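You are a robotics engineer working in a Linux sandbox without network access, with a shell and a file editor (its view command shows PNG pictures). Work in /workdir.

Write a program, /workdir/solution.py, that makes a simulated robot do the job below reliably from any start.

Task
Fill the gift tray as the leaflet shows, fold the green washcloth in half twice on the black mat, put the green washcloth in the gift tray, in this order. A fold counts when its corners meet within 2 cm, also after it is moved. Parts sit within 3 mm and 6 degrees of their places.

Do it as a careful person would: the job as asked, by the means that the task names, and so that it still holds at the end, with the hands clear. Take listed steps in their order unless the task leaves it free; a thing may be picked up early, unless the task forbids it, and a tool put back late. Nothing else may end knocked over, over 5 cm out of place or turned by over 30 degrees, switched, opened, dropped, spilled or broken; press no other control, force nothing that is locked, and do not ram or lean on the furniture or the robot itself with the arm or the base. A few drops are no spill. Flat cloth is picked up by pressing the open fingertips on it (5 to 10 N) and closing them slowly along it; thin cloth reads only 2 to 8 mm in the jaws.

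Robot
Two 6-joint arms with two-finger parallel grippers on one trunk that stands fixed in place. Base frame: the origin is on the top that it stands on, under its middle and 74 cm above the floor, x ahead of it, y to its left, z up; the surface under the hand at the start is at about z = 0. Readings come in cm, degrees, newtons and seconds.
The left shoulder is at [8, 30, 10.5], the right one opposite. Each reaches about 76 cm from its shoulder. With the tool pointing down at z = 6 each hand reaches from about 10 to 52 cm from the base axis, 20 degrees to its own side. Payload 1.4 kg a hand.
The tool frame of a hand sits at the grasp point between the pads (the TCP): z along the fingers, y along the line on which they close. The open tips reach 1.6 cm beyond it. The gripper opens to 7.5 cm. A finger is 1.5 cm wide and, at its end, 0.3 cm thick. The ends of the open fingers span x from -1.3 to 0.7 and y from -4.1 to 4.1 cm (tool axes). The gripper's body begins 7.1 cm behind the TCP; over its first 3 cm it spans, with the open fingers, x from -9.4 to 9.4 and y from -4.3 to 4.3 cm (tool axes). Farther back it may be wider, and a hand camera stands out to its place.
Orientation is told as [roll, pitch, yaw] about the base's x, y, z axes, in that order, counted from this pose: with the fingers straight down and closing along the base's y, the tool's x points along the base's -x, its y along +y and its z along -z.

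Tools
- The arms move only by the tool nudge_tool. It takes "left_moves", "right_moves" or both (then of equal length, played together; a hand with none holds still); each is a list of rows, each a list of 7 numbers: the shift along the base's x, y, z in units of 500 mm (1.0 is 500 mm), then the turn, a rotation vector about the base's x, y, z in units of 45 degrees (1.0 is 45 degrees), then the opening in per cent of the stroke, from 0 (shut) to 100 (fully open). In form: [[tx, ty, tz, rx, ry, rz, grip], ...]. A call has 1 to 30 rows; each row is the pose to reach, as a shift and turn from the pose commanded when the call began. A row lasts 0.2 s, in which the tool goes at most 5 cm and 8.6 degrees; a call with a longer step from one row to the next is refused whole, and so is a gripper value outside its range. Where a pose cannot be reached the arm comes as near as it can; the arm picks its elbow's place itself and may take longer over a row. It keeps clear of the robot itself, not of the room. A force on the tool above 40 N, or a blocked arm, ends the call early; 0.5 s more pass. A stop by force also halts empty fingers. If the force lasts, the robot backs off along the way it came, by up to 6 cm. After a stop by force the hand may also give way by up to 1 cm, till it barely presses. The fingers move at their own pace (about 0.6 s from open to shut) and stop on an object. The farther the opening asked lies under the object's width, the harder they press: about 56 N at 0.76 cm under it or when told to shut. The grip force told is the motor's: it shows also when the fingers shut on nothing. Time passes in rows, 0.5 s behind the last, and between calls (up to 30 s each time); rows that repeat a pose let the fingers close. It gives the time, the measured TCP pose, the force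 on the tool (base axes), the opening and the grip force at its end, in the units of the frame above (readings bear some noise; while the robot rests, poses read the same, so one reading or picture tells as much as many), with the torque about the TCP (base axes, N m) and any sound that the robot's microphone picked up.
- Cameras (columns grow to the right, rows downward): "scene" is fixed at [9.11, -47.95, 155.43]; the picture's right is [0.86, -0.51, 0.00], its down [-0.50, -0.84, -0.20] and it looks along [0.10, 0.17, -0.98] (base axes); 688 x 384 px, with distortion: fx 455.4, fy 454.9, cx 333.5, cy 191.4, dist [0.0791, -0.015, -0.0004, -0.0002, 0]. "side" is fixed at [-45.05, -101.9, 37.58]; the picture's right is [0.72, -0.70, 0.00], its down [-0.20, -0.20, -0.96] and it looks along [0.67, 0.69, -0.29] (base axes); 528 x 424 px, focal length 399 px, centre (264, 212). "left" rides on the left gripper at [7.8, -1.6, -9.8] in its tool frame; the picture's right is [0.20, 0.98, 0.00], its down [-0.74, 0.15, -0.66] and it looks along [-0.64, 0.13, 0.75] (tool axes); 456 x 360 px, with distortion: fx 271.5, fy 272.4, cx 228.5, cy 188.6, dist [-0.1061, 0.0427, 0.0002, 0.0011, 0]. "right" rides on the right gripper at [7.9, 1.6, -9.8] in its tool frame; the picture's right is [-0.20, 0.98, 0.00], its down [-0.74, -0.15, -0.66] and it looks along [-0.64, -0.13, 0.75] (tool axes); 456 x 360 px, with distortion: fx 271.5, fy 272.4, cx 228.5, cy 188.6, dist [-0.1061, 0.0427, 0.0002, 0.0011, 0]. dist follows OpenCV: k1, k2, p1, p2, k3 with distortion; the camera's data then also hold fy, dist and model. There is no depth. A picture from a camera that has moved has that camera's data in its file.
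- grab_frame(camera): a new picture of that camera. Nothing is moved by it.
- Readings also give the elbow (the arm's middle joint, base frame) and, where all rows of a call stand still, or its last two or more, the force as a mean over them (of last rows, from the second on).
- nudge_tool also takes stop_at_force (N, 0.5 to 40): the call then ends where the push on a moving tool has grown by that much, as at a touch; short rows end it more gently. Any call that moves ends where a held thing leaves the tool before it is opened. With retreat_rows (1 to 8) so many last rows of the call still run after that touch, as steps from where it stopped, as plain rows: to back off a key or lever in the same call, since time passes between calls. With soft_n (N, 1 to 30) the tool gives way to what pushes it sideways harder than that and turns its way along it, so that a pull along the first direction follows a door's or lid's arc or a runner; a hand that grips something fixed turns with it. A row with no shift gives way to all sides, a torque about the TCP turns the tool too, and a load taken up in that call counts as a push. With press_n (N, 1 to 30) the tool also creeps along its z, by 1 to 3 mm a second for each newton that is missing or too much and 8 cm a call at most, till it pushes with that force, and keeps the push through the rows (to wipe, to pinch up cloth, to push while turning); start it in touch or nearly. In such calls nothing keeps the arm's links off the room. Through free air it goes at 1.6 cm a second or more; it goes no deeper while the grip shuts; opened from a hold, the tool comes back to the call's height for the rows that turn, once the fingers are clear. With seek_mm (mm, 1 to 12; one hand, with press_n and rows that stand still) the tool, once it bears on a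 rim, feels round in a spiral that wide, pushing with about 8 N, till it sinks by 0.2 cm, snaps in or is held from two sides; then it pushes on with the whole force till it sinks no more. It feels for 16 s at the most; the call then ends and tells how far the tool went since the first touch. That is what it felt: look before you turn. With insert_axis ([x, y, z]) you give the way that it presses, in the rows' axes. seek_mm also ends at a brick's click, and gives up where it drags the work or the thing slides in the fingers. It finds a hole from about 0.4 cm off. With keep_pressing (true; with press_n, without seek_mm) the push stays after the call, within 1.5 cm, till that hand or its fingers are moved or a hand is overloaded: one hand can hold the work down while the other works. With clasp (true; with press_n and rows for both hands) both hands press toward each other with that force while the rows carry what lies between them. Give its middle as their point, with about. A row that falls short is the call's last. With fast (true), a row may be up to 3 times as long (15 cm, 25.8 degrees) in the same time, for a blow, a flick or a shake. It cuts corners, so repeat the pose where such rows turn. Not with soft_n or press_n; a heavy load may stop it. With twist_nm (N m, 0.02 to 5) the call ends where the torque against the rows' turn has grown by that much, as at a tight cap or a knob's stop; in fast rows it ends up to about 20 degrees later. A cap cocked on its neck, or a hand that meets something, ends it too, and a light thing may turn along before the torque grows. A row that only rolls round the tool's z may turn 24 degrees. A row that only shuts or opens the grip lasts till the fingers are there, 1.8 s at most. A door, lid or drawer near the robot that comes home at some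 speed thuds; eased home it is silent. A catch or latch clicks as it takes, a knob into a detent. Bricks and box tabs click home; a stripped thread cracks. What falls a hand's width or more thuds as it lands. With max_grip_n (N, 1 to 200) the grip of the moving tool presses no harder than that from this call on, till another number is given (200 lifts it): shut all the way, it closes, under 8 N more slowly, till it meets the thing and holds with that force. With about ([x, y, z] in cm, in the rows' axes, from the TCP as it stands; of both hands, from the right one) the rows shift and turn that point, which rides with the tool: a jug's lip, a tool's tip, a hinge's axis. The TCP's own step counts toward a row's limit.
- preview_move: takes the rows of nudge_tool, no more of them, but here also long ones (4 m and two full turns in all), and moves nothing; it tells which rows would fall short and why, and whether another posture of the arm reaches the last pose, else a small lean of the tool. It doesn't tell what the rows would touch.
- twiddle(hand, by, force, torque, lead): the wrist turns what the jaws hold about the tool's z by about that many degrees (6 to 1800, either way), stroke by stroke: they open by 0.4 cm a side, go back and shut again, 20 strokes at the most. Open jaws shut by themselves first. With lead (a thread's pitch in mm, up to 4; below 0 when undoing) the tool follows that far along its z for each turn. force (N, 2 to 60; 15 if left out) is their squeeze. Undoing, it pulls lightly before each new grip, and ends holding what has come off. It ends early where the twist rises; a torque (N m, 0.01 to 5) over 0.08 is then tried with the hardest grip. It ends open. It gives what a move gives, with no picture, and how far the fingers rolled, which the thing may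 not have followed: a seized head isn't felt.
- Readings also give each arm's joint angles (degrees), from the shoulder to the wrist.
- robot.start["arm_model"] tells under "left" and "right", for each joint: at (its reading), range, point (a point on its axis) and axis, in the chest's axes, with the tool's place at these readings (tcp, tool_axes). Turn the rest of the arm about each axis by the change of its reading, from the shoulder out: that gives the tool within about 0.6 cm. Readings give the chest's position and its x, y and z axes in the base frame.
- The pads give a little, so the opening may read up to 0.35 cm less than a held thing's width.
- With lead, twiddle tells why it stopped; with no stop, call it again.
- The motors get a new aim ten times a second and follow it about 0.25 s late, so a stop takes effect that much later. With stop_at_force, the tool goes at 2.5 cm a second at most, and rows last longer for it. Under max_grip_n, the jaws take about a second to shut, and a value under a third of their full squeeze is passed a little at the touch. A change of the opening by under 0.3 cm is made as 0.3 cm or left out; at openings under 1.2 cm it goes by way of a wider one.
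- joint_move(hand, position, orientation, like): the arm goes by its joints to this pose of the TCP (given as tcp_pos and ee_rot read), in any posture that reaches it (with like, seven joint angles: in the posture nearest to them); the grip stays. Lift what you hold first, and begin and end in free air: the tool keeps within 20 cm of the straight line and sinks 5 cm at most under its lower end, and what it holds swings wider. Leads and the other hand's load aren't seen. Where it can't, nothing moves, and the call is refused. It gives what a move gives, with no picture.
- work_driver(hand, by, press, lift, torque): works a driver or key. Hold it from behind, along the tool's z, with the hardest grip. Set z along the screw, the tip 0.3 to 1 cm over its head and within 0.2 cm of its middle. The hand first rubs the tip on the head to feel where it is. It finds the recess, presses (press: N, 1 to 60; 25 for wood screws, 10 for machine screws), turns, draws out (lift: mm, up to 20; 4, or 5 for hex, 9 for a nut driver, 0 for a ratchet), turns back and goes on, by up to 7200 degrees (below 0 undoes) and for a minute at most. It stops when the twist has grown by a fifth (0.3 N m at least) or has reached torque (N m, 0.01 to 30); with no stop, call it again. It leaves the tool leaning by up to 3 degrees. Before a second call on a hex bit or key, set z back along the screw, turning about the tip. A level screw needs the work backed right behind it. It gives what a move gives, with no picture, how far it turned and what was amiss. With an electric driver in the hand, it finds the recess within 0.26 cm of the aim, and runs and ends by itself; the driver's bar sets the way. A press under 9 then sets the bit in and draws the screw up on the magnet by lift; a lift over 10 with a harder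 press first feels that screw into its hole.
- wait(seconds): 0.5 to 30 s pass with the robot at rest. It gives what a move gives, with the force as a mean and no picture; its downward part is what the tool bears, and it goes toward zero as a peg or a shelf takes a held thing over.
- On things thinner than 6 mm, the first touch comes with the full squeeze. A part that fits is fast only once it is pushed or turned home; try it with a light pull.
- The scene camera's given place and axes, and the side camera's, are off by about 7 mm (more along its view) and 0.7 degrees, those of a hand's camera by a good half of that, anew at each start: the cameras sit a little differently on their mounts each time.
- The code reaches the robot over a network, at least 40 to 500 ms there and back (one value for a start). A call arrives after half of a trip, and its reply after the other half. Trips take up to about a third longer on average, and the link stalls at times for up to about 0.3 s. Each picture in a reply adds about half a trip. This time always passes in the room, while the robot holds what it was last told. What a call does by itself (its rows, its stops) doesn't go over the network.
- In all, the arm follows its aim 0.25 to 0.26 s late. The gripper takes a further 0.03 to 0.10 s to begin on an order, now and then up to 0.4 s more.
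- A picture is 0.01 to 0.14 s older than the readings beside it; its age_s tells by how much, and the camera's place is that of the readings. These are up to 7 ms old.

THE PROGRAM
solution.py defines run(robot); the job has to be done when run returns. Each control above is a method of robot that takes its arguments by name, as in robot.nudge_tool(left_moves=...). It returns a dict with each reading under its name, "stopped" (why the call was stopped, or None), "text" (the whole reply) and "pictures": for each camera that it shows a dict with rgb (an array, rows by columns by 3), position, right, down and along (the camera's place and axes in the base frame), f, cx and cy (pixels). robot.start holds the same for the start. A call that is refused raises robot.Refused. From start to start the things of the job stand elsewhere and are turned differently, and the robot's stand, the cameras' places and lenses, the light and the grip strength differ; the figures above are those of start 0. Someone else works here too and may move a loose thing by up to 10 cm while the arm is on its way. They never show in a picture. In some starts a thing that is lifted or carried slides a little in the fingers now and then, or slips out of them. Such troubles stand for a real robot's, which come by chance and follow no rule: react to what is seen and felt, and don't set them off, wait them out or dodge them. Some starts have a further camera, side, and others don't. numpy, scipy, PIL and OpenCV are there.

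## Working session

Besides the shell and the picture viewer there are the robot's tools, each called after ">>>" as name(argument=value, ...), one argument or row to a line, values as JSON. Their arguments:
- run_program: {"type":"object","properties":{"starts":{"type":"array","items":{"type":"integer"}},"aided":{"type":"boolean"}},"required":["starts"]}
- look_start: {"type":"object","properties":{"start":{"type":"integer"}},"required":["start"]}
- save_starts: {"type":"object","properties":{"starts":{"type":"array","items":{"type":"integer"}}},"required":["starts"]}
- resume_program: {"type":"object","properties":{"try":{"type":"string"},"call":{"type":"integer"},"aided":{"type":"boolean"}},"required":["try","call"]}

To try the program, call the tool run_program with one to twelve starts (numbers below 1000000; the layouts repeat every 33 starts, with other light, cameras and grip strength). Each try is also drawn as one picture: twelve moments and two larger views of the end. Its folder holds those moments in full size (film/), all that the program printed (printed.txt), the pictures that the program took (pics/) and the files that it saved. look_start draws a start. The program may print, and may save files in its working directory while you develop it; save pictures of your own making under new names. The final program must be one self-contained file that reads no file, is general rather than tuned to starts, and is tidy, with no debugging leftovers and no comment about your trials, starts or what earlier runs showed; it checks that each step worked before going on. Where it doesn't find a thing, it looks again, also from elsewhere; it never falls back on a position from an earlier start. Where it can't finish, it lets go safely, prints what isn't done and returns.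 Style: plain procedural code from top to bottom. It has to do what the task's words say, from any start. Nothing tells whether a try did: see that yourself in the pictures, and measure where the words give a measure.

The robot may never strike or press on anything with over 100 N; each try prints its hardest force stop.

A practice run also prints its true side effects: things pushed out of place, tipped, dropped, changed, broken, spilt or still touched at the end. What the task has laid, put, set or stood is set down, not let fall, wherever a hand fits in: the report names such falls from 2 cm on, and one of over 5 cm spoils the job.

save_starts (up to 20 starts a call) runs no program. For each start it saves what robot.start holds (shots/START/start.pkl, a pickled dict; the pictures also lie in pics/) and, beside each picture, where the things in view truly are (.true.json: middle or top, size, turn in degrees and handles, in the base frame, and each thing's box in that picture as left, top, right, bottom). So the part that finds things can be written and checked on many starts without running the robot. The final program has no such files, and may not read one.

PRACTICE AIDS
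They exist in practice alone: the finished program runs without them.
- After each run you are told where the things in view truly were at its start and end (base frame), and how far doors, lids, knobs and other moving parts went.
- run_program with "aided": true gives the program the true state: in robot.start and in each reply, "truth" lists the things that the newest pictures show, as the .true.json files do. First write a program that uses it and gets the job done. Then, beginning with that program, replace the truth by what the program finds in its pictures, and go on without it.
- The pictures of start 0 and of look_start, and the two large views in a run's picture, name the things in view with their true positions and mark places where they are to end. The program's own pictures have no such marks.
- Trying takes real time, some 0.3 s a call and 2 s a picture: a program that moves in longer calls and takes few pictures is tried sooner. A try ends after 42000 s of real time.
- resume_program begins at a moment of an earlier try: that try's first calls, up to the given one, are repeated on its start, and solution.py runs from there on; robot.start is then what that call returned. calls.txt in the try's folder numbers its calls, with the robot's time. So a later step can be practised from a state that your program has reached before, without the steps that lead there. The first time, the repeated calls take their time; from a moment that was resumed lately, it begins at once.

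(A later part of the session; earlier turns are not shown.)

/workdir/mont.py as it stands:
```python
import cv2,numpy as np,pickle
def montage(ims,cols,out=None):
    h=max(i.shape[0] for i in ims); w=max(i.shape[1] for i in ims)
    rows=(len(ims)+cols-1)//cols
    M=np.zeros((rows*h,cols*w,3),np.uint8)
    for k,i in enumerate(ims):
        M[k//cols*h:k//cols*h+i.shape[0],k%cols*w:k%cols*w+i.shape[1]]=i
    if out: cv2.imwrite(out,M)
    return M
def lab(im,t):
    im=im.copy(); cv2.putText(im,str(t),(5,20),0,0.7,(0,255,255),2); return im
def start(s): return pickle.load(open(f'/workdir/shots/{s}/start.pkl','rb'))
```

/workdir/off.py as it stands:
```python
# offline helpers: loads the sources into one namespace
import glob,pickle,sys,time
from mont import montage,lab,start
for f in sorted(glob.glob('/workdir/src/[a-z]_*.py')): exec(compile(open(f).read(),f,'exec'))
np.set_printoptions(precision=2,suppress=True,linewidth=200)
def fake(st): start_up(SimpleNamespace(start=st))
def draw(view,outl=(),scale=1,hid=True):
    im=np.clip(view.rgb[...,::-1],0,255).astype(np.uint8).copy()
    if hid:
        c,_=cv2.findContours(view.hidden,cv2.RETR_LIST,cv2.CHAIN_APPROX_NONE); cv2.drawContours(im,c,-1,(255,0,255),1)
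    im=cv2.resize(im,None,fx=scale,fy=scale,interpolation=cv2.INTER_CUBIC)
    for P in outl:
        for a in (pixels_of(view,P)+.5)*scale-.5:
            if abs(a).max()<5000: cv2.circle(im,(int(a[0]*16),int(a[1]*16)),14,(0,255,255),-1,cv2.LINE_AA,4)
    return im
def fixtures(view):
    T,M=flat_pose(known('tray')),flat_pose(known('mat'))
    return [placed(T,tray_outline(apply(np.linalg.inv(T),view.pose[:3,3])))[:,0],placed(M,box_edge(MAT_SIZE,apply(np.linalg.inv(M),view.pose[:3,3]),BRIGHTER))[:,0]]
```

```bash
cd /workdir && cat src/d_find.py src/e_survey.py
```

```text
# ---------------------------------------------------------------- finding things

def paint(view, name):
    """How much each pixel has the colour of this thing, from 0 to 1."""
    middle, spread, palest, deepest, darkest = COLOURS[name]
    hue, saturation, value = np.moveaxis(view.hsv, -1, 0)
    margins = [(spread - abs((hue - middle + 180) % 360 - 180)) / 4, 2.5 * (saturation / palest - 1),
               (deepest - saturation) / 0.06, (value - darkest) / 0.06]
    return np.clip(np.min(margins, 0) + 0.5, 0, 1).astype(np.float32)


def table_grid(step):
    return np.stack(np.meshgrid(np.arange(TABLE_BACK, 80, step), np.arange(-100, 90, step), 0.0,
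                                indexing='ij'), -1)[:, :, 0]


def find_patch(views, name, size):
    """Where a rectangle of this colour and size most likely lies: x, y and turn."""
    grid = table_grid(0.5)
    seen = np.max([sample(paint(view, name) * (1 - view.hidden), pixels_of(view, grid + UP * size[2]))
                   for view in views], 0)
    offsets = np.stack(np.meshgrid(*[np.arange(-25, 25.1, 0.5)] * 2, 0.0, indexing='ij'), -1)[:, :, 0]
    best_score, best = 0.0, None
    for turn in np.radians(np.arange(-20, 21, 4)):
        beyond = (abs(apply(flat_pose([0, 0, -turn]), offsets)) - np.asarray(size) / 2)[..., :2].max(-1)
        inside, around = beyond < 0, (beyond > 0) & (beyond < 3)
        score = cv2.filter2D(seen, -1, inside / inside.sum() - 0.5 * around / around.sum(),
                             borderType=cv2.BORDER_CONSTANT) - 0.1 * abs(turn)
        if score.max() > best_score:
            best_score, best = score.max(), np.r_[grid.reshape(-1, 3)[score.argmax(), :2], turn]
    return best if best_score > 0.3 else None


def box_corners(pose, size):
    signs = np.array([[x, y, z] for x in (-1, 1) for y in (-1, 1) for z in (-1, 1)])
    return apply(pose, signs * np.asarray(size) / 2)


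def covered_by(view, points, margin=0):
    mask = np.zeros_like(view.hidden)
    seen = apply(np.linalg.inv(view.pose), points)
    if (seen[:, 2] > 1).any():
        cover(mask, view, np.maximum(seen, [-np.inf, -np.inf, 1]), margin)
    return mask


def silhouette(kind, foot, axis, eye, count, sunk=0.0):
    """Points round a part's outline as seen from the eye, with the outline's direction and
    the direction out of it. Feet may be given for many places at once."""
    radius, height = SIZES[kind]
    along = ((eye - foot) @ axis)[..., None]
    radial = eye - foot - along * axis
    towards = unit(radial + 1e-6)
    sideways = np.cross(axis, towards)
    graze = np.arccos(np.minimum(radius / np.linalg.norm(radial, axis=-1, keepdims=True), 0.999))
    shares = np.linspace(-1, 1, 2 * count + 1)[1::2]
    pieces, wall = [], (height - sunk) * (0.35 if kind == 'glass' else 1.0)
    for level, end, facing in ((sunk, -1, along < 0), (height, 1, along > height)):
        angles = np.where(facing, np.pi + shares * (np.pi - graze), shares * graze)
        pieces.append((angles, np.full(count, level), np.full(count, end)))
    for side in (1, -1):
        pieces.append((side * graze + 0 * shares[::2], sunk + wall * (shares[::2] + 1) / 2, 0 * shares[::2]))
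    angles, levels, ends = (np.concatenate(column, -1)[..., None] for column in zip(*pieces))
    outward = np.cos(angles) * towards[..., None, :] + np.sin(angles) * sideways[..., None, :]
    radii = radius - ROUNDING * (kind == 'glass') * (ends > 0)
    return (foot[..., None, :] + radii * outward + levels * axis,
            np.where(ends == 0, axis, np.cross(axis, outward)), outward + ends * axis)


def part_hull(part, spare=0.0):
    radius, height = SIZES[part.kind]
    first = unit(np.cross(part.axis, [0.3, 0.9, 0.1]))
    angles = np.linspace(0, 2 * np.pi, 12, endpoint=False)[:, None]
    ring = (radius * 1.02 + spare) * (np.cos(angles) * first + np.sin(angles) * np.cross(part.axis, first))
    return np.vstack([part.foot + ring + level * part.axis for level in (-spare, height + spare)])


def without(view, parts):
    """The view with these parts counted as hiding what lies behind them."""
    masks = [view.hidden] + [covered_by(view, part_hull(part, 0.1), 2) for part in parts]
    return SimpleNamespace(**{**vars(view), 'hidden': np.max(masks, 0)})


def evidence_of(view, kind):
    """The picture as two layers: this kind's colour, and where that colour says anything."""
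    own = paint(view, kind)
    boxes = obstacles()
    unclear = view.hidden | covered_by(view, box_corners(*boxes['tray']), 2) * (paint(view, 'wood') > 0.2)
    if 'leaflet' in boxes:
        unclear = unclear | covered_by(view, box_corners(*boxes['leaflet']))
    others = np.max([paint(view, other) for other in SIZES if other not in (kind, 'cream')], 0)
    clear = (1 - unclear) * (1 - others * (1 - own))
    return np.dstack([own * clear, clear]).astype(np.float32)


def likeness(view, evidence, kind, feet, axis):
    """How well a part at each of these places explains the picture, and how much of it shows."""
    rim = silhouette(kind, feet, axis, view.pose[:3, 3], 8)[0]
    middle = feet[:, None] + axis * SIZES[kind][1] / 2
    core, inner, close, outer = (sample(evidence, pixels_of(view, middle + scale * (rim - middle))).mean(1)
                                 for scale in (0.4, 0.85, 1.2, 1.5))
    inside, outside = (core + 2 * inner) / 3, (close + outer) / 2
    return inside[:, 0] / (inside[:, 1] + 0.1) - outside[:, 0] / (outside[:, 1] + 0.05), inside[:, 1]


def nearby(foot, reach, count=9):
    steps = np.linspace(-reach, reach, count)
    return foot + np.stack(np.meshgrid(steps, steps, 0.0), -1).reshape(-1, 3)


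def blur_of(view, foot):
    """How far off a place on the table may be that is read from this view."""
    offset = view.pose[:3, 3] - foot
    return 0.1 + 0.012 * (offset @ offset) / max(offset[2] - 3, 1)


def standing_parts(view, evidence, kind):
    """The upright parts of this kind that the picture shows on the table."""
    feet = table_grid(1.0).reshape(-1, 3)
    feet = feet[(np.linalg.norm((feet - state.base['right'])[:, :2], axis=1) < REACH)
                & (to_box(feet, *obstacles()['tray']) > 1.5)]
    feet = feet[sample(evidence, pixels_of(view, feet + UP * SIZES[kind][1] / 2)[:, None])[:, 0, 0] > 0.1]
    scores = likeness(view, evidence, kind, feet, UP)[0] if len(feet) else np.zeros(0)
    found = []
    while scores.max(initial=0) > 0.4:
        close = nearby(feet[scores.argmax()], 1.0)
        fine, shown = likeness(view, evidence, kind, close, UP)
        best = fine > fine.max() - 0.02
        foot = close[best].mean(0)
        blur = blur_of(view, foot) * (0.9 / max(min(shown[best].mean(), fine.max(), 0.9), 0.1)) ** 2
        if fine.max() > 0.65 and shown[best].mean() > 0.55 and blur < 2.5:
            found.append(SimpleNamespace(kind=kind, foot=foot, axis=UP, blur=blur, loose=True))
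        scores[np.linalg.norm(feet - foot, axis=1) < 4.5] = 0
    return found


def forget(part):
    state.parts = [other for other in state.parts if other is not part]


def remember(part):
    """Lists the part in place of whatever was thought to be there."""
    state.parts = [other for other in state.parts if np.linalg.norm(other.foot - part.foot) > 3.8
                   or not other.loose] + [part]


def notice(view):
    """Brings the list of loose parts up to date with this picture."""
    for kind in SIZES:
        evidence = evidence_of(view, kind)
        for part in [part for part in state.parts if part.kind == kind and part.loose]:
            if blur_of(view, part.foot) < 1.5:
                scores, shown = likeness(view, evidence, kind, nearby(part.foot, 2.0), part.axis)
                if scores.max() < 0.3 and np.median(shown) > 0.7:
                    forget(part)
        for new in standing_parts(view, evidence, kind):
            same = [part for part in state.parts if np.linalg.norm(part.foot - new.foot) < 3.8]
            if not same:
                state.parts.append(new)
            elif same[0].kind == kind and same[0].loose and (
                    new.blur < same[0].blur or np.linalg.norm(same[0].foot - new.foot) > 3 * new.blur):
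                vars(same[0]).update(vars(new))


def colourful(view):
    """The picture as brightness, redness and yellowness, with shadows played down."""
    red, green, blue = np.moveaxis(view.rgb, -1, 0)
    grey = cv2.GaussianBlur((red + green + blue) / 3, (0, 0), 1) + 20
    return np.dstack([0.3 * (red + green + blue) / 3, 150 * (red - green) / grey, 150 * (green - blue) / grey])


def fit_part(view, part, ways, sunk=0.0):
    """The part as its outline in this picture shows it, or None if the outline is not there.

    Each of the ways is a shift and a turn about its top by which the part may well be off.
    """
    into_camera = np.linalg.inv(view.pose)
    height = SIZES[part.kind][1]

    def place(values):
        axis = small_pose(values @ ways)[:3, :3] @ part.axis
        return part.foot + height * (part.axis - axis) + values @ ways[:, :3], axis

    def outline_with(tints):
        def outline_for(values):
            rows = silhouette(part.kind, *place(values), view.pose[:3, 3], 30, sunk)
            return placed(into_camera, np.stack([*rows, np.broadcast_to(tints, rows[0].shape)], 1))
        return outline_for

    image = colourful(view)
    soft = cv2.GaussianBlur(image, (0, 0), 1.2)
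    plain, zero = outline_with(BRIGHTER), np.zeros(len(ways))
    draws = np.random.default_rng(0).normal(size=(3000, len(ways)))
    values = zero
    for spread in (1.2, 0.3):
        pixels, across = in_picture(view, plain(values))
        effect = np.stack([project(view, plain(values + step)[:, 0]) - pixels for step in 0.01 * np.eye(len(ways))], -1)
        tried = pixels + np.moveaxis(effect @ draws.T * spread / 0.01, -1, 0)
        steps = sample(soft, tried + 1.5 * across) - sample(soft, tried - 1.5 * across)
        counts = in_sight(view, tried) & ((steps[..., 1] < 0) | (part.kind != 'glass'))
        scores = (np.minimum(np.linalg.norm(steps, axis=-1) / 15, 1) * counts).sum(1)
        options = values + spread * draws
        values = options[(scores - (options ** 2).sum(1)).argmax()]
    pixels, across = in_picture(view, plain(values))
    tints = unit(sample(soft, pixels + 2.5 * across) - sample(soft, pixels - 2.5 * across))
    fit = fit_outline(view, outline_with(tints), zero, np.eye(len(ways)), (2.5, 2, 2),
                      image=image, start=values)
    if fit.count < 30 or fit.share < 0.6:
        return None
    foot, axis = place(fit.values)
    return SimpleNamespace(**{**vars(part), 'foot': foot, 'axis': axis, 'share': fit.share})


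# ---------------------------------------------------------------- looking round

def on_tray(points):
    return apply(flat_pose(known('tray')), points)


def tray_yaw():
    return np.degrees(known('tray')[2])


def look_from(hand, pose, sweep=0):
    """Takes the open hand to this pose, or near it, and returns its picture."""
    travel({hand: eased(hand, [pose])[0]}, OPEN)
    view = look(hand)
    view.registered = register(view, sweep)
    return view


def find_tray_and_mat():
    views = [make_view(camera, picture) for camera, picture in state.reading['pictures'].items()]
    for view in views:
        if view.camera in SIDE:
            register_fingers(view)
    views = [view for view in views if view.camera == 'scene']
    for yaw in (45, -30, 0, None):
        places = find_patch(views, 'wood', TRAY_SIZE), find_patch(views, 'cloth', CLOTH_SIZE)
        if all(place is not None for place in places):
            state.estimate[SLOT['tray']], state.estimate[SLOT['mat']] = places
            register(views[0], sweep=8)
            return
        if yaw is None:
            raise GiveUp('the tray or the washcloth is not to be seen')
        travel({hand: tool_pose(state.base[hand] + 22 * arm_plane(np.radians(yaw * side))[0] + 6 * UP,
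                                yaw * side, 15) for hand, side in SIDE.items()})
        views = [look('scene')] + [look(hand) for hand in SIDE] + views[1:]


def read_leaflet(view):
    """Finds the leaflet by its drawing of the tray from above; returns the candles, far to near."""
    sheet = small_pose([0, 0, 0, 0, -LEAFLET_SLOPE, 0])
    ring = np.array([[x, y, 0] for x in (-1, 0, 1) for y in (-1, 0, 1) if x or y])
    marks = np.vstack([RECESSES * [1, 1, 0], ring * [10, 8, 0] + [0, 4, 0], ring * [14.2, 16.2, 0]])
    marks = apply(sheet, DRAWING_CENTRE + DRAWING_SCALE * marks)
    wood, *colours = (cv2.GaussianBlur(paint(view, name), (0, 0), 2) * (1 - view.hidden)
                      for name in ('wood',) + CANDLES)
    places = on_tray(nearby(np.array([35.0, 0, 0]), 25, 141))
    best_score, order = 0.0, None
    for turn in known('tray')[2] + np.radians(np.arange(-10, 11, 5)):
        pixels = pixels_of(view, places[:, None] + apply(flat_pose([0, 0, turn]), marks))
        discs, brown = sample(np.dstack(colours), pixels[:, :4]), sample(wood, pixels[:, 4:])
        for ranks in permutations(range(4)):
            matches = discs[:, range(4), ranks]
            scores = brown[:, :8].mean(1) - brown[:, 8:].mean(1) + matches.mean(1)
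            best = scores.argmax()
            if scores[best] > best_score:
                best_score, sure = scores[best], scores[best] > 1 and np.sort(matches[best])[1] > 0.3
                order, place = [CANDLES[rank] for rank in ranks], np.r_[places[best, :2], turn]
    if order is None or not sure:
        return None
    drawing = sheet @ make_pose(DRAWING_CENTRE, np.eye(3))
    outline = placed(drawing, box_edge(TRAY_SIZE * [DRAWING_SCALE, DRAWING_SCALE, 0], UP, LESS_BROWN))
    fit = fit_outline(view, lambda values: placed(np.linalg.inv(view.pose) @ flat_pose(values), outline),
                      place, np.diag(np.square(PLACE_DOUBT)), (8, 5, 3, 2))
    state.leaflet = flat_pose(fit.values) @ sheet @ make_pose(LEAFLET_SIZE * [0.5, 0, -0.5], np.eye(3))
    return order


def study_tray():
    """Calibrates the right hand over the tray and reads the leaflet behind it."""
    order, sweep = None, 45
    for count, (place, yaw, lean) in enumerate([([-4, -3, 13], 35, 5), ([-3, -7, 14], -5, 18), ([0, -3, 12], -45, 8),
                                                ([2, -7, 15], 5, 22), ([-6, -9, 13], -10, 15), ([3, -3, 13], -20, 25)]):
        view = look_from('right', tool_pose(on_tray(place), tray_yaw() + yaw, lean), sweep)
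        if view.registered:
            order, sweep = order or read_leaflet(view), 0
        if order and count >= 2:
            return order
    raise GiveUp('the leaflet cannot be read')


def vantage(spot, turn=0.0):
    """A pose from which the right hand's camera sees this spot on the table well."""
    yaw = heading('right', spot)
    distance = np.linalg.norm((spot - state.base['right'])[:2])
    place = state.base['right'] * [1, 1, 0] + np.clip(distance - 4, 19, 53) * arm_plane(np.radians(yaw))[0]
    return tool_pose(place + 13 * UP, yaw + turn, np.interp(distance, [15, 25, 45, 60], [-12, 0, 5, 25]))


def beside_tray(spot, left=-9):
    return spot[0] > TABLE_BACK and -44 < apply(np.linalg.inv(flat_pose(known('tray'))), spot)[1] < left


def ring_spots(first):
    """Spots on rings round the right arm, from this angle on."""
    rings = [radius * arm_plane(np.radians(np.arange(first, 131, min(24, 800 / radius))[::way]))[0]
             for radius, way in ((34, -1), (17, 1), (50, -1), (62, 1))]
    return np.vstack(rings) + state.base['right'] * [1, 1, 0]


def loose_parts(kind):
    return [part for part in state.parts if part.kind == kind and part.loose and part.blur < 1.2]


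def search(kinds, near=None):
    """Looks round till parts of all these kinds have been seen from close by."""
    spots = [spot for spot in ring_spots(-130) if beside_tray(spot)]
    spots += [spot for spot in ring_spots(-121) if beside_tray(spot, 15)]
    if near is not None:
        spots = [near] + sorted(spots, key=lambda spot: np.linalg.norm(spot - near))
    visited = []
    while True:
        missing = [kind for kind in kinds if len(loose_parts(kind)) < kinds.count(kind)]
        hints = [part.foot for part in state.parts if part.kind in missing and part.blur >= 1.2
                 and beside_tray(part.foot, 15) and all(np.linalg.norm(part.foot - spot) > 3 for spot in visited)]
        if not missing or not spots:
            return not missing
        visited.append(hints[0] if hints else spots.pop(0))
        poses = eased('right', [vantage(visited[-1], turn) for turn in (0, 25, -25)])
        free = clearance('right', poses, OPEN) > 1.0
        if free.any():
            notice(look_from('right', poses[free.argmax()]))
```

```bash
cd /workdir && cat src/f_parts.py rp.py cv.py
```

```text
# ---------------------------------------------------------------- glasses and candles

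def moved(part, pose):
    return SimpleNamespace(**{**vars(part), 'foot': apply(pose, part.foot), 'axis': pose[:3, :3] @ part.axis})


def backed_off(poses, distance=4.5):
    return shifted(poses, -distance * poses[..., :3, 2])


def opening_for(part):
    return 2 * SIZES[part.kind][0] + 1.5


def room_at(poses, part, skip=()):
    """The clearance of the hand on its way in to each of these poses; none if out of reach."""
    ways = np.array([backed_off(poses, distance) for distance in (0, 2, 4.5)])
    room = clearance('right', ways.reshape(-1, 4, 4), opening_for(part),
                     (part, *skip) + ('tray',) * in_bay(part)).reshape(3, -1)
    return np.where(reachable('right', ways).all(0), room.min(0), -np.inf)


def best_grasp(part, skip=()):
    """The most upright pose with room to grip the part, and its cost; infinite if there is none."""
    yaws, leans = (grid.ravel() for grid in np.meshgrid(np.arange(-100, 101, 10), np.arange(-11, 54, 4)))
    poses = tool_pose(part.foot + UP * GRIP_HEIGHT[part.kind], heading('right', part.foot) + yaws, leans)
    room = room_at(poses, part, skip)
    costs = np.where(room > 0.5, ((leans - 5) / 12) ** 2 + (yaws / 50) ** 2 + 5 * np.maximum(1.6 - room, 0), np.inf)
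    return poses[costs.argmin()], costs.min()


def in_bay(part):
    return bool(to_box(part.foot, *obstacles()['tray']) < 0.5)


def holds(part):
    return abs(finger_gap('right') - 2 * SIZES[part.kind][0]) < 0.7


def standing_ways(doubt):
    return np.diag([doubt, doubt, 0.3, 0.015, 0.015, 0])[:5]


def close_in(part):
    """Brings the open hand in front of the part; returns its picture, the part and the grasp."""
    for _ in range(4):
        grasp, cost = best_grasp(part)
        if cost == np.inf:
            break
        planned = part.foot
        travel({'right': backed_off(grasp)}, opening_for(part))
        view = look('right')
        register(view)
        seen = fit_part(view, part, standing_ways(0.5 + part.blur))
        notice(view)
        if seen is None:
            forget(part)
            break
        part = seen
        remember(part)
        grasp = shifted(grasp, part.foot - planned)
        log('close_in', part.kind, planned, part.foot - planned, '%.2f' % part.share)
        if np.linalg.norm(part.foot - planned) < 1.8 and room_at(grasp[None], part)[0] > 0.2:
            return view, part, grasp
    return None


def take(part):
    """Grips the part; returns it in the tool's frame, or None if that came to nothing."""
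    found = close_in(part)
    if found is None:
        return None
    view, part, grasp = found
    goal = aim(view, grasp)
    follow({'right': [backed_off(goal, 3.6), backed_off(goal, 3.6), goal]}, step=1.2)
    settle('right', goal, 0.25)
    grip(['right'], [0.0] * 3, max_grip_n=30)
    forget(part)
    if not holds(part):
        let_go_of(part)
        return None
    held = moved(part, np.linalg.inv(grasp @ np.linalg.inv(goal) @ hand_pose('right')))
    held.foot[1], held.axis = 0.0, unit(held.axis * [1, 0, 1])
    return see_held(held)[1]


def let_go_of(part):
    grip(['right'], [opening_for(part)] * 2)
    follow({'right': eased('right', [backed_off(hand_pose('right'))])}, step=1.5)


def holding_poses(held, foot, yaws):
    """Poses of the hand, facing these ways, in which the held part is upright on this spot."""
    facing = tool_pose(np.zeros(3), yaws)[..., :3, :3]
    across = np.cross(held.axis, [0, 0, -1])
    upright = Rotation.from_rotvec(unit(across) * np.arccos(np.clip(-held.axis[2], -1, 1))).as_matrix()
    return make_pose(foot - facing @ upright @ held.foot, facing @ upright)


def load_of(held):
    return np.column_stack([part_hull(held), np.zeros(24)])


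def see_held(held):
    """Measures the held part and the tray in one picture; returns the view and the part anew."""
    view = look('right')
    tool = tool_in(view)
    for shift, turn in ((0.2, 0.02), (0.6, 0.1)):
        ways = np.diag([shift, 0.03, shift, 0.01, turn, 0])[:5] @ np.kron(np.eye(2), tool[:3, :3].T)
        seen = fit_part(view, moved(held, tool), ways)
        log('  held', seen and (moved(seen, np.linalg.inv(tool)).foot, moved(seen, np.linalg.inv(tool)).axis * 57.3, round(float(seen.share), 2)))
        if seen is not None:
            held = moved(seen, np.linalg.inv(tool))
            break
    view = without(view, [moved(held, tool)])
    register(view)
    return view, held


def bring(held, spot, hover, yaw):
    """Brings the held part upright over this spot of the tray; returns it and its height there."""
    travel({'right': holding_poses(held, on_tray(spot) + UP * (hover + 1.5), yaw)}, load=load_of(held))
    for count in range(5):
        if not holds(held):
            return None
        view, held = see_held(held)
        over, part = on_tray(spot) + UP * hover, moved(held, tool_in(view))
        miss = part.foot - over
        log('bring', held.kind, 'miss', miss, 'axis', part.axis[:2] * 57.3, 'reg %.2f %d' % (view.fit.share, view.fit.count))
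        if count == 4 or count and np.linalg.norm(miss[:2]) < 0.12 and np.linalg.norm(part.axis[:2]) < 0.04:
            return held, hover + miss[2]
        follow({'right': [aim(view, holding_poses(held, over, yaw))]}, step=1.0)


def lower(depth, **options):
    """Lowers the held part till it bears on something; returns how much of the depth is left."""
    before = hand_pose('right')[2, 3]
    grip(['right'], [0.0] * int(6 + 3.2 * depth), press_n=5, insert_axis=[0, 0, -1], **options)
    return depth - (before - hand_pose('right')[2, 3])


def set_down(held, spot, sunk, yaw):
    """Stands the held part on this spot of the tray, so far below a rim; returns it as it then shows."""
    for attempt in range(4):
        brought = bring(held, spot, sunk + 0.5, yaw)
        if brought is None:
            return None
        held, depth = brought
        left = lower(depth)
        log('lowered', held.kind, 'depth %.2f left %.2f' % (depth, left))
        if left > 0.6 and attempt:
            left = lower(left, seek_mm=4)
            log('sought', 'left %.2f' % left)
        state.doubt[SLOT['tray'], SLOT['tray']] += np.square([0.15, 0.15, 0.007])
        if left < 0.6 or not sunk:
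            break
    else:
        return park(held) and None
    let_go_of(held)
    part = SimpleNamespace(**{**vars(held), 'foot': on_tray(spot), 'axis': UP, 'blur': 0.0})
    remember(part)
    view = look('right')
    register(view)
    part.foot = on_tray(spot)
    seen = fit_part(view, part, standing_ways(0.2), sunk)
    log('placed', held.kind, seen and (seen.foot - part.foot, seen.axis[:2] * 57.3, round(float(seen.share), 2)))
    return part


def park(held):
    """Stands the held part in the tray's bay, where there is most room for the hand."""
    spots = np.array([BAY_CENTRE + [x, y, 0] for x in (-6, 0, 6) for y in (-3, 4)])
    costs = []
    for spot in spots:
        yaws = heading('right', on_tray(spot)) + np.arange(-40, 41, 10)
        room = np.minimum(room_at(holding_poses(held, on_tray(spot), yaws), held, ('tray',)),
                          min([np.linalg.norm(part.foot - on_tray(spot)) - 5.5 for part in state.parts] + [2]))
        costs += [(np.linalg.norm(spot - BAY_CENTRE) / 20 + abs(yaw - yaws[4]) / 200 - free, tuple(spot), yaw)
                  for yaw, free in zip(yaws, room)]
    cost, spot, yaw = min(costs)
    return set_down(held, np.array(spot), 0.0, yaw)


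def next_to_move(kind):
    """The part of this kind that is easiest to take, or else one that is in its way."""
    parts = loose_parts(kind)
    costs = [best_grasp(part)[1] - 100 * in_bay(part) for part in parts]
    if min(costs) < np.inf:
        return parts[np.argmin(costs)]
    others = sorted((part for part in state.parts if part.loose), key=lambda part: best_grasp(part)[1])
    for count in range(1, len(others)):
        for group in combinations(others, count):
            if best_grasp(group[0])[1] < np.inf and any(best_grasp(part, group)[1] < np.inf for part in parts):
                return group[0]
    raise GiveUp(f'there is no room to take the {kind}')


def seat(kind, recess):
    """Puts a part of this kind into the recess, or into the glass that stands there."""
    spot = RECESSES[recess] * [1, 1, 0] + UP * SEAT_HEIGHT[kind]
    rim = TRAY_SIZE[2] if kind == 'glass' else SEAT_HEIGHT['glass'] + SIZES['glass'][1]
    near = None
    for _ in range(10):
        if not search([kind], near):
            break
        part = next_to_move(kind)
        near, held = part.foot, take(part)
        log('took', part.kind, held is not None)
        if held is None:
            continue
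        yaws = tray_yaw() + np.array([0, 10, -10, 20, -20])
        room = room_at(holding_poses(held, on_tray(spot), yaws), held, ('tray',))
        if held.kind != kind or held.axis[2] > -np.cos(np.radians(19)) or room.max() < 0.1:
            park(held)
            continue
        placed_part = set_down(held, spot, rim - spot[2], yaws[np.minimum(room, 0.4).argmax()])
        if placed_part is not None:
            placed_part.loose = False
            state.seated[recess] = placed_part
            return
    raise GiveUp(f'the {kind} is not in its place')


def fill_tray():
    order = study_tray()
    search(['glass'] * len(RECESSES) + order)
    for kinds in (['glass'] * len(RECESSES), order):
        for recess, kind in enumerate(kinds):
            seat(kind, recess)


from off import *
import re
def logs(d): return pickle.load(open(d+'/log.pkl','rb'))
def restore(L,e):
    fake(L[0]['start'])
    for x in L[1:]:
        if x is e: break
        if x['kind']=='pic' and x['cam']==e['cam'] and x['n']%3==0: white_balance(x['cam'],np.asarray(x['pic']['rgb'],np.float32))
    vars(state).update(pickle.loads(pickle.dumps(e['state']))); state.reading=e['r']
    return make_view(e['cam'],e['pic'])
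def pics(L,who,cam='right'): return [e for e in L if e['kind']=='pic' and e['cam']==cam and re.search(who,e['who']+' #%d '%e['n'])]
def up(im): return im[::-1,::-1].copy()
# cv.py cams(comma) tagfilter(regex) cols dirs... -> v/a.png
import sys,re
from mont import *; from geo import *
def crop(c,P,half,size=380):
    q=proj(c,P); d=(np.array(P)-c['position'])@c['along']; h=half*c['f']/d
    M=np.array([[size/2/h,0,size/2-q[0]*size/2/h],[0,size/2/h,size/2-q[1]*size/2/h]])
    return cv2.warpAffine(np.ascontiguousarray(c['rgb'][...,::-1]),M,(size,size),flags=cv2.INTER_CUBIC)
if __name__=='__main__':
  ims=[]; n=int(sys.argv[3]); W=min(456,1900//n)
  for d in sys.argv[4:]:
    for e in pickle.load(open(f'{d}/log.pkl','rb')):
        if e['kind']=='pic' and e['cam'] in sys.argv[1].split(',') and re.search(sys.argv[2],e['tag']+' '+e['who']+' #%d '%e['n']):
            c=e['pic']; s=d.split('start')[1]; y0=31 if int(s.split('_')[0])%33 in(13,19,24) else 1
            im=crop(c,[30,y0-(14 if re.search('tr|END',e['tag']) else 0),3],22,W)[W//10:W-W//9] if e['cam'] in('scene','side') else cv2.resize(c['rgb'][::-1,::-1,::-1],(W,W*360//456),interpolation=cv2.INTER_AREA)
            ims.append(lab(im,s+' '+(e['tag'] or '#%d'%e['n'])))
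  montage(ims,n,'v/a.png')
```

```bash
cd /workdir && cat off.py mont.py | head -60; ls shots/13 shots/13/pics 2>/dev/null | head -20; ls runs | tr '\n' ' '; grep -h CLOTH runs/010_start0/out.txt | cut -c1-330
```

```text
# offline helpers: loads the sources into one namespace
import glob,pickle,sys,time
from mont import montage,lab,start
for f in sorted(glob.glob('/workdir/src/[a-z]_*.py')): exec(compile(open(f).read(),f,'exec'))
np.set_printoptions(precision=2,suppress=True,linewidth=200)
def fake(st): start_up(SimpleNamespace(start=st))
def draw(view,outl=(),scale=1,hid=True):
    im=np.clip(view.rgb[...,::-1],0,255).astype(np.uint8).copy()
    if hid:
        c,_=cv2.findContours(view.hidden,cv2.RETR_LIST,cv2.CHAIN_APPROX_NONE); cv2.drawContours(im,c,-1,(255,0,255),1)
    im=cv2.resize(im,None,fx=scale,fy=scale,interpolation=cv2.INTER_CUBIC)
    for P in outl:
        for a in (pixels_of(view,P)+.5)*scale-.5:
            if abs(a).max()<5000: cv2.circle(im,(int(a[0]*16),int(a[1]*16)),14,(0,255,255),-1,cv2.LINE_AA,4)
    return im
def fixtures(view):
    T,M=flat_pose(known('tray')),flat_pose(known('mat'))
    return [placed(T,tray_outline(apply(np.linalg.inv(T),view.pose[:3,3])))[:,0],placed(M,box_edge(MAT_SIZE,apply(np.linalg.inv(M),view.pose[:3,3]),BRIGHTER))[:,0]]
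import cv2,numpy as np,pickle
def montage(ims,cols,out=None):
    h=max(i.shape[0] for i in ims); w=max(i.shape[1] for i in ims)
    rows=(len(ims)+cols-1)//cols
    M=np.zeros((rows*h,cols*w,3),np.uint8)
    for k,i in enumerate(ims):
        M[k//cols*h:k//cols*h+i.shape[0],k%cols*w:k%cols*w+i.shape[1]]=i
    if out: cv2.imwrite(out,M)
    return M
def lab(im,t):
    im=im.copy(); cv2.putText(im,str(t),(5,20),0,0.7,(0,255,255),2); return im
def start(s): return pickle.load(open(f'/workdir/shots/{s}/start.pkl','rb'))
shots/13:
pics
start.pkl

shots/13/pics:
000_left.json
000_left.png
000_left.true.json
000_right.json
000_right.png
000_right.true.json
000_scene.json
000_scene.png
000_scene.true.json
000_side.json
000_side.png
000_side.true.json
003_start0 004_start0 004_start1 004_start2 005_start0 005_start1 005_start2 005_start4 005_start5 005_start6 006_start0 006_start1 006_start13 006_start2 006_start3 006_start4 007_start0 007_start1 007_start2 007_start4 007_start5 007_start6 007_start7 007_start8 008_start0 008_start1 008_start2 008_start4 008_start5 008_start6 008_start7 008_start8 009_start0 009_start1 009_start10 009_start11 009_start12 009_start2 009_start4 009_start5 009_start6 009_start7 009_start8 009_start9 010_start0 010_start1 010_start10 010_start11 010_start12 010_start2 010_start4 010_start5 010_start6 010_start7 010_start8 010_start9 011_start0 011_start1 011_start10 011_start19 CLOTH start [[14.9, 15.6, 0.6], [15.6, -12.5, 0.6], [44.0, -12.3, 0.6], [43.3, 15.8, 0.6]] top 0.7 open 1.0 f1 28.4 28.4 all 40.3 outline [[14.9, 15.6], [15.6, -12.5], [44.0, -12.3], [43.3, 15.8]]
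CLOTH f1 mid [[15.0, 15.6, 0.6], [15.8, -12.5, 0.6], [23.8, -12.2, 3.6], [22.9, 14.9, 3.7]] top 4.9 open 0.59 f1 8.5 8.5 all 29.3 outline [[15.0, 15.6], [15.8, -12.5], [31.4, -13.0], [30.3, 15.2]]
CLOTH F1 [[15.0, 15.6, 0.6], [15.8, -12.5, 0.6], [16.0, -12.9, 2.0], [15.2, 14.9, 2.0]] top 2.1 open 0.52 f1 1.6 1.5 all 28.6 outline [[15.0, 15.6], [16.0, -12.9], [29.4, -12.9], [28.5, 15.2]]
CLOTH f2 pinch [[16.7, 15.0, 2.0], [15.8, -12.5, 0.6], [15.8, -12.7, 1.8], [15.9, 13.4, 4.2]] top 4.2 open 0.5 f1 2.8 1.2 all 27.7 outline [[16.7, 15.0], [15.8, -12.7], [29.4, -12.9], [27.2, 14.9]]
CLOTH f2 mid [[16.5, -2.2, 7.0], [15.8, -12.6, 0.6], [15.8, -12.7, 1.7], [15.7, -6.0, 8.4]] top 9.0 open 0.3 f1 4.1 1.1 all 12.2 outline [[14.6, 2.1], [15.8, -12.7], [29.4, -12.9], [28.8, 2.2]]
CLOTH F2 [[16.2, -12.2, 3.2], [15.8, -12.6, 0.6], [15.7, -12.9, 1.2], [15.8, -13.0, 1.8]] top 4.0 open 0.27 f1 1.7 0.7 all 2.7 outline [[14.8, 0.2], [15.7, -12.9], [29.6, -12.9], [28.2, 0.7]]
CLOTH tr pinch [[18.3, -7.8, 5.3], [18.4, -10.9, 1.1], [17.8, -11.3, 2.2], [17.2, -10.7, 4.5]] top 5.3 open 0.23 f1 3.2 1.3 all 5.2 outline [[14.8, 0.2], [17.8, -11.3], [28.5, -12.9], [28.2, 0.8]]
CLOTH tr mid [[21.6, -22.0, 7.7], [21.8, -25.5, 4.1], [21.1, -25.6, 5.2], [20.8, -24.7, 7.5]] top 7.7 open 0.21 f1 2.8 1.3 all 5.0 outline [[16.7, -16.6], [21.1, -25.6], [33.6, -22.6], [29.1, -12.0]]
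CLOTH tr land [[21.8, -28.8, 7.0], [22.0, -32.4, 3.4], [21.4, -32.5, 4.6], [20.9, -31.5, 6.8]] top 7.0 open 0.21 f1 2.9 1.3 all 5.1 outline [[17.1, -23.3], [21.4, -32.5], [33.7, -29.4], [29.6, -18.8]]
CLOTH tr open [[21.3, -29.9, 6.4], [21.7, -34.6, 3.7], [20.8, -33.6, 6.5], [20.9, -32.3, 7.1]] top 7.1 open 0.22 f1 2.5 3.1 all 5.4 outline [[17.1, -24.6], [21.7, -34.6], [33.5, -30.7], [30.3, -20.5]]
CLOTH END [[20.5, -32.0, 6.9], [21.4, -35.4, 3.5], [21.1, -35.3, 5.3], [21.0, -34.4, 6.6]] top 6.9 open 0.23 f1 2.5 1.8 all 4.9 outline [[16.9, -24.6], [21.1, -35.3], [33.7, -30.3], [30.2, -20.2]]
CLOTH PAT [[20.4, -31.9, 6.7], [21.2, -35.1, 4.0], [21.0, -35.0, 5.6], [21.0, -34.1, 6.6]] top 6.7 open 0.23 f1 2.3 1.6 all 4.3 outline [[16.9, -24.3], [21.2, -35.1], [33.6, -30.2], [30.3, -20.1]]
```

View /workdir/start0/pics/000_scene.png

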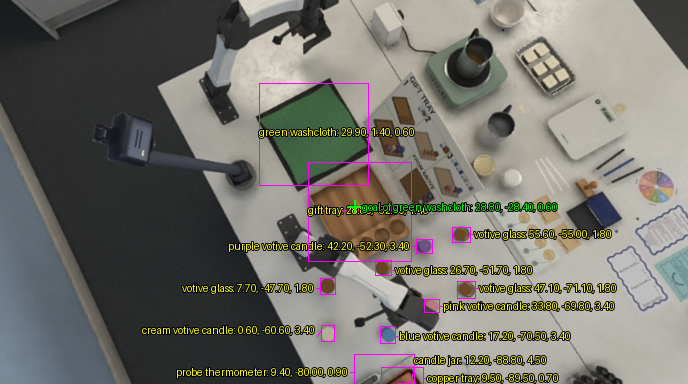

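```bash
cd /workdir && python3 cv.py left,right '^(f1 mid|F1|f2 mid|F2|END|tr mid)' 4 runs/010_start5 runs/010_start6 && for s in 1 2 4 5 6 7 8 9 10 11 12; do echo $s $(grep -h 'CLOTH \(F1\|F2\|END\)' runs/010_start$s/out.txt | cut -d' ' -f2-14); done
```

```text
1 F1 [[15.2, 15.6, 0.6], [16.1, -12.5, 0.6], [16.6, -12.8, 1.6], [15.4, 15.0, 2.0]] F2 [[16.6, -12.1, 3.3], [16.1, -12.6, 0.6], [16.4, -12.6, 1.2], [16.3, -13.0, 1.7]] END [[20.7, -35.1, 3.3], [21.8, -34.6, 0.9], [21.2, -35.4, 1.3], [21.2, -36.1, 1.8]]
2 F1 [[15.1, 15.6, 0.6], [15.8, -12.5, 0.6], [15.8, -12.9, 1.5], [15.2, 15.0, 1.9]] F2 [[15.9, -12.1, 3.0], [15.8, -12.5, 0.6], [15.5, -12.7, 1.2], [15.8, -13.0, 1.7]] END [[20.5, -33.1, 3.3], [20.9, -34.4, 0.9], [20.6, -34.7, 1.4], [20.8, -34.7, 2.0]]
4 F1 [[15.1, 15.6, 0.6], [15.8, -12.5, 0.6], [15.5, -12.7, 1.6], [15.2, 15.2, 2.0]] F2 [[15.8, -11.9, 3.3], [15.8, -12.5, 0.6], [15.3, -12.5, 1.2], [15.5, -13.1, 1.7]] END [[20.7, -28.5, 7.1], [21.2, -30.9, 2.5], [20.6, -31.0, 3.6], [20.6, -31.3, 4.9]]
5 F1 [[15.1, 15.6, 0.6], [15.8, -12.5, 0.6], [16.2, -12.8, 1.8], [15.4, 14.8, 2.0]] F2 [[16.2, -12.2, 3.0], [15.8, -12.5, 0.6], [16.0, -12.8, 1.1], [15.9, -12.9, 1.7]] END [[20.7, -34.5, 3.1], [20.8, -34.7, 0.9], [21.2, -35.6, 1.4], [20.9, -35.8, 1.9]]
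6 F1 [[15.1, 15.6, 0.6], [15.9, -12.5, 0.6], [18.8, -13.1, 1.2], [15.0, 14.5, 2.0]] F2 [[17.4, -12.5, 3.4], [15.9, -12.5, 0.6], [18.5, -12.9, 1.2], [17.0, -12.8, 1.3]] END [[20.3, -34.4, 3.0], [20.3, -36.1, 0.9], [22.5, -36.9, 1.4], [20.6, -35.1, 1.5]]
7 F1 [[15.0, 15.6, 0.6], [15.9, -12.6, 0.6], [16.0, -12.8, 1.8], [15.2, 15.1, 1.9]] F2 [[15.9, -11.7, 3.2], [15.9, -12.6, 0.6], [15.8, -12.6, 1.2], [15.6, -12.7, 1.7]] END [[20.9, -34.8, 3.4], [21.6, -35.4, 0.9], [21.1, -35.6, 1.5], [21.4, -35.8, 2.1]]
8 F1 [[15.1, 15.6, 0.6], [15.9, -12.5, 0.6], [15.8, -12.7, 1.6], [15.4, 15.0, 1.9]] F2 [[15.8, -12.1, 3.1], [15.9, -12.6, 0.6], [15.7, -12.6, 1.2], [15.7, -13.1, 1.7]] END [[21.2, -35.2, 3.6], [21.2, -34.6, 0.9], [21.2, -35.1, 1.4], [21.2, -35.9, 1.9]]
9 F1 [[15.1, 15.6, 0.6], [16.0, -12.6, 0.6], [15.7, -12.6, 1.6], [15.4, 15.1, 2.0]] F2 [[16.2, -11.9, 2.9], [16.0, -12.6, 0.6], [15.6, -12.5, 1.2], [16.0, -13.2, 1.6]] END [[20.6, -33.8, 3.6], [21.4, -34.3, 0.9], [20.7, -35.1, 1.3], [21.2, -35.5, 1.9]]
10 F1 [[15.1, 15.7, 0.6], [15.9, -12.5, 0.6], [17.3, -13.1, 1.1], [15.5, 14.5, 2.1]] F2 [[16.8, -12.5, 3.4], [15.9, -12.5, 0.6], [17.1, -12.8, 1.2], [16.6, -13.2, 1.6]] END [[21.9, -34.7, 3.4], [21.9, -34.6, 1.2], [22.7, -35.4, 1.3], [22.3, -35.4, 1.7]]
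11 F1 [[15.0, 14.6, 0.6], [16.8, -13.6, 0.6], [17.7, -13.9, 1.9], [15.3, 13.7, 1.9]] F2 [[17.5, -13.8, 2.8], [16.8, -13.6, 0.6], [17.3, -13.8, 1.1], [17.1, -14.3, 1.6]] END [[21.4, -33.9, 3.2], [23.8, -14.8, 0.9], [21.1, -34.7, 1.3], [21.2, -34.9, 2.1]]
12 F1 [[15.1, 15.6, 0.6], [15.9, -12.6, 0.6], [16.1, -12.9, 1.7], [14.6, 14.9, 1.9]] F2 [[16.4, -12.8, 3.1], [15.9, -12.6, 0.6], [15.8, -12.9, 1.2], [15.7, -13.4, 1.7]] END [[20.7, -34.6, 2.5], [16.7, -20.9, 3.7], [20.8, -34.5, 0.9], [20.6, -35.3, 1.4]]
```

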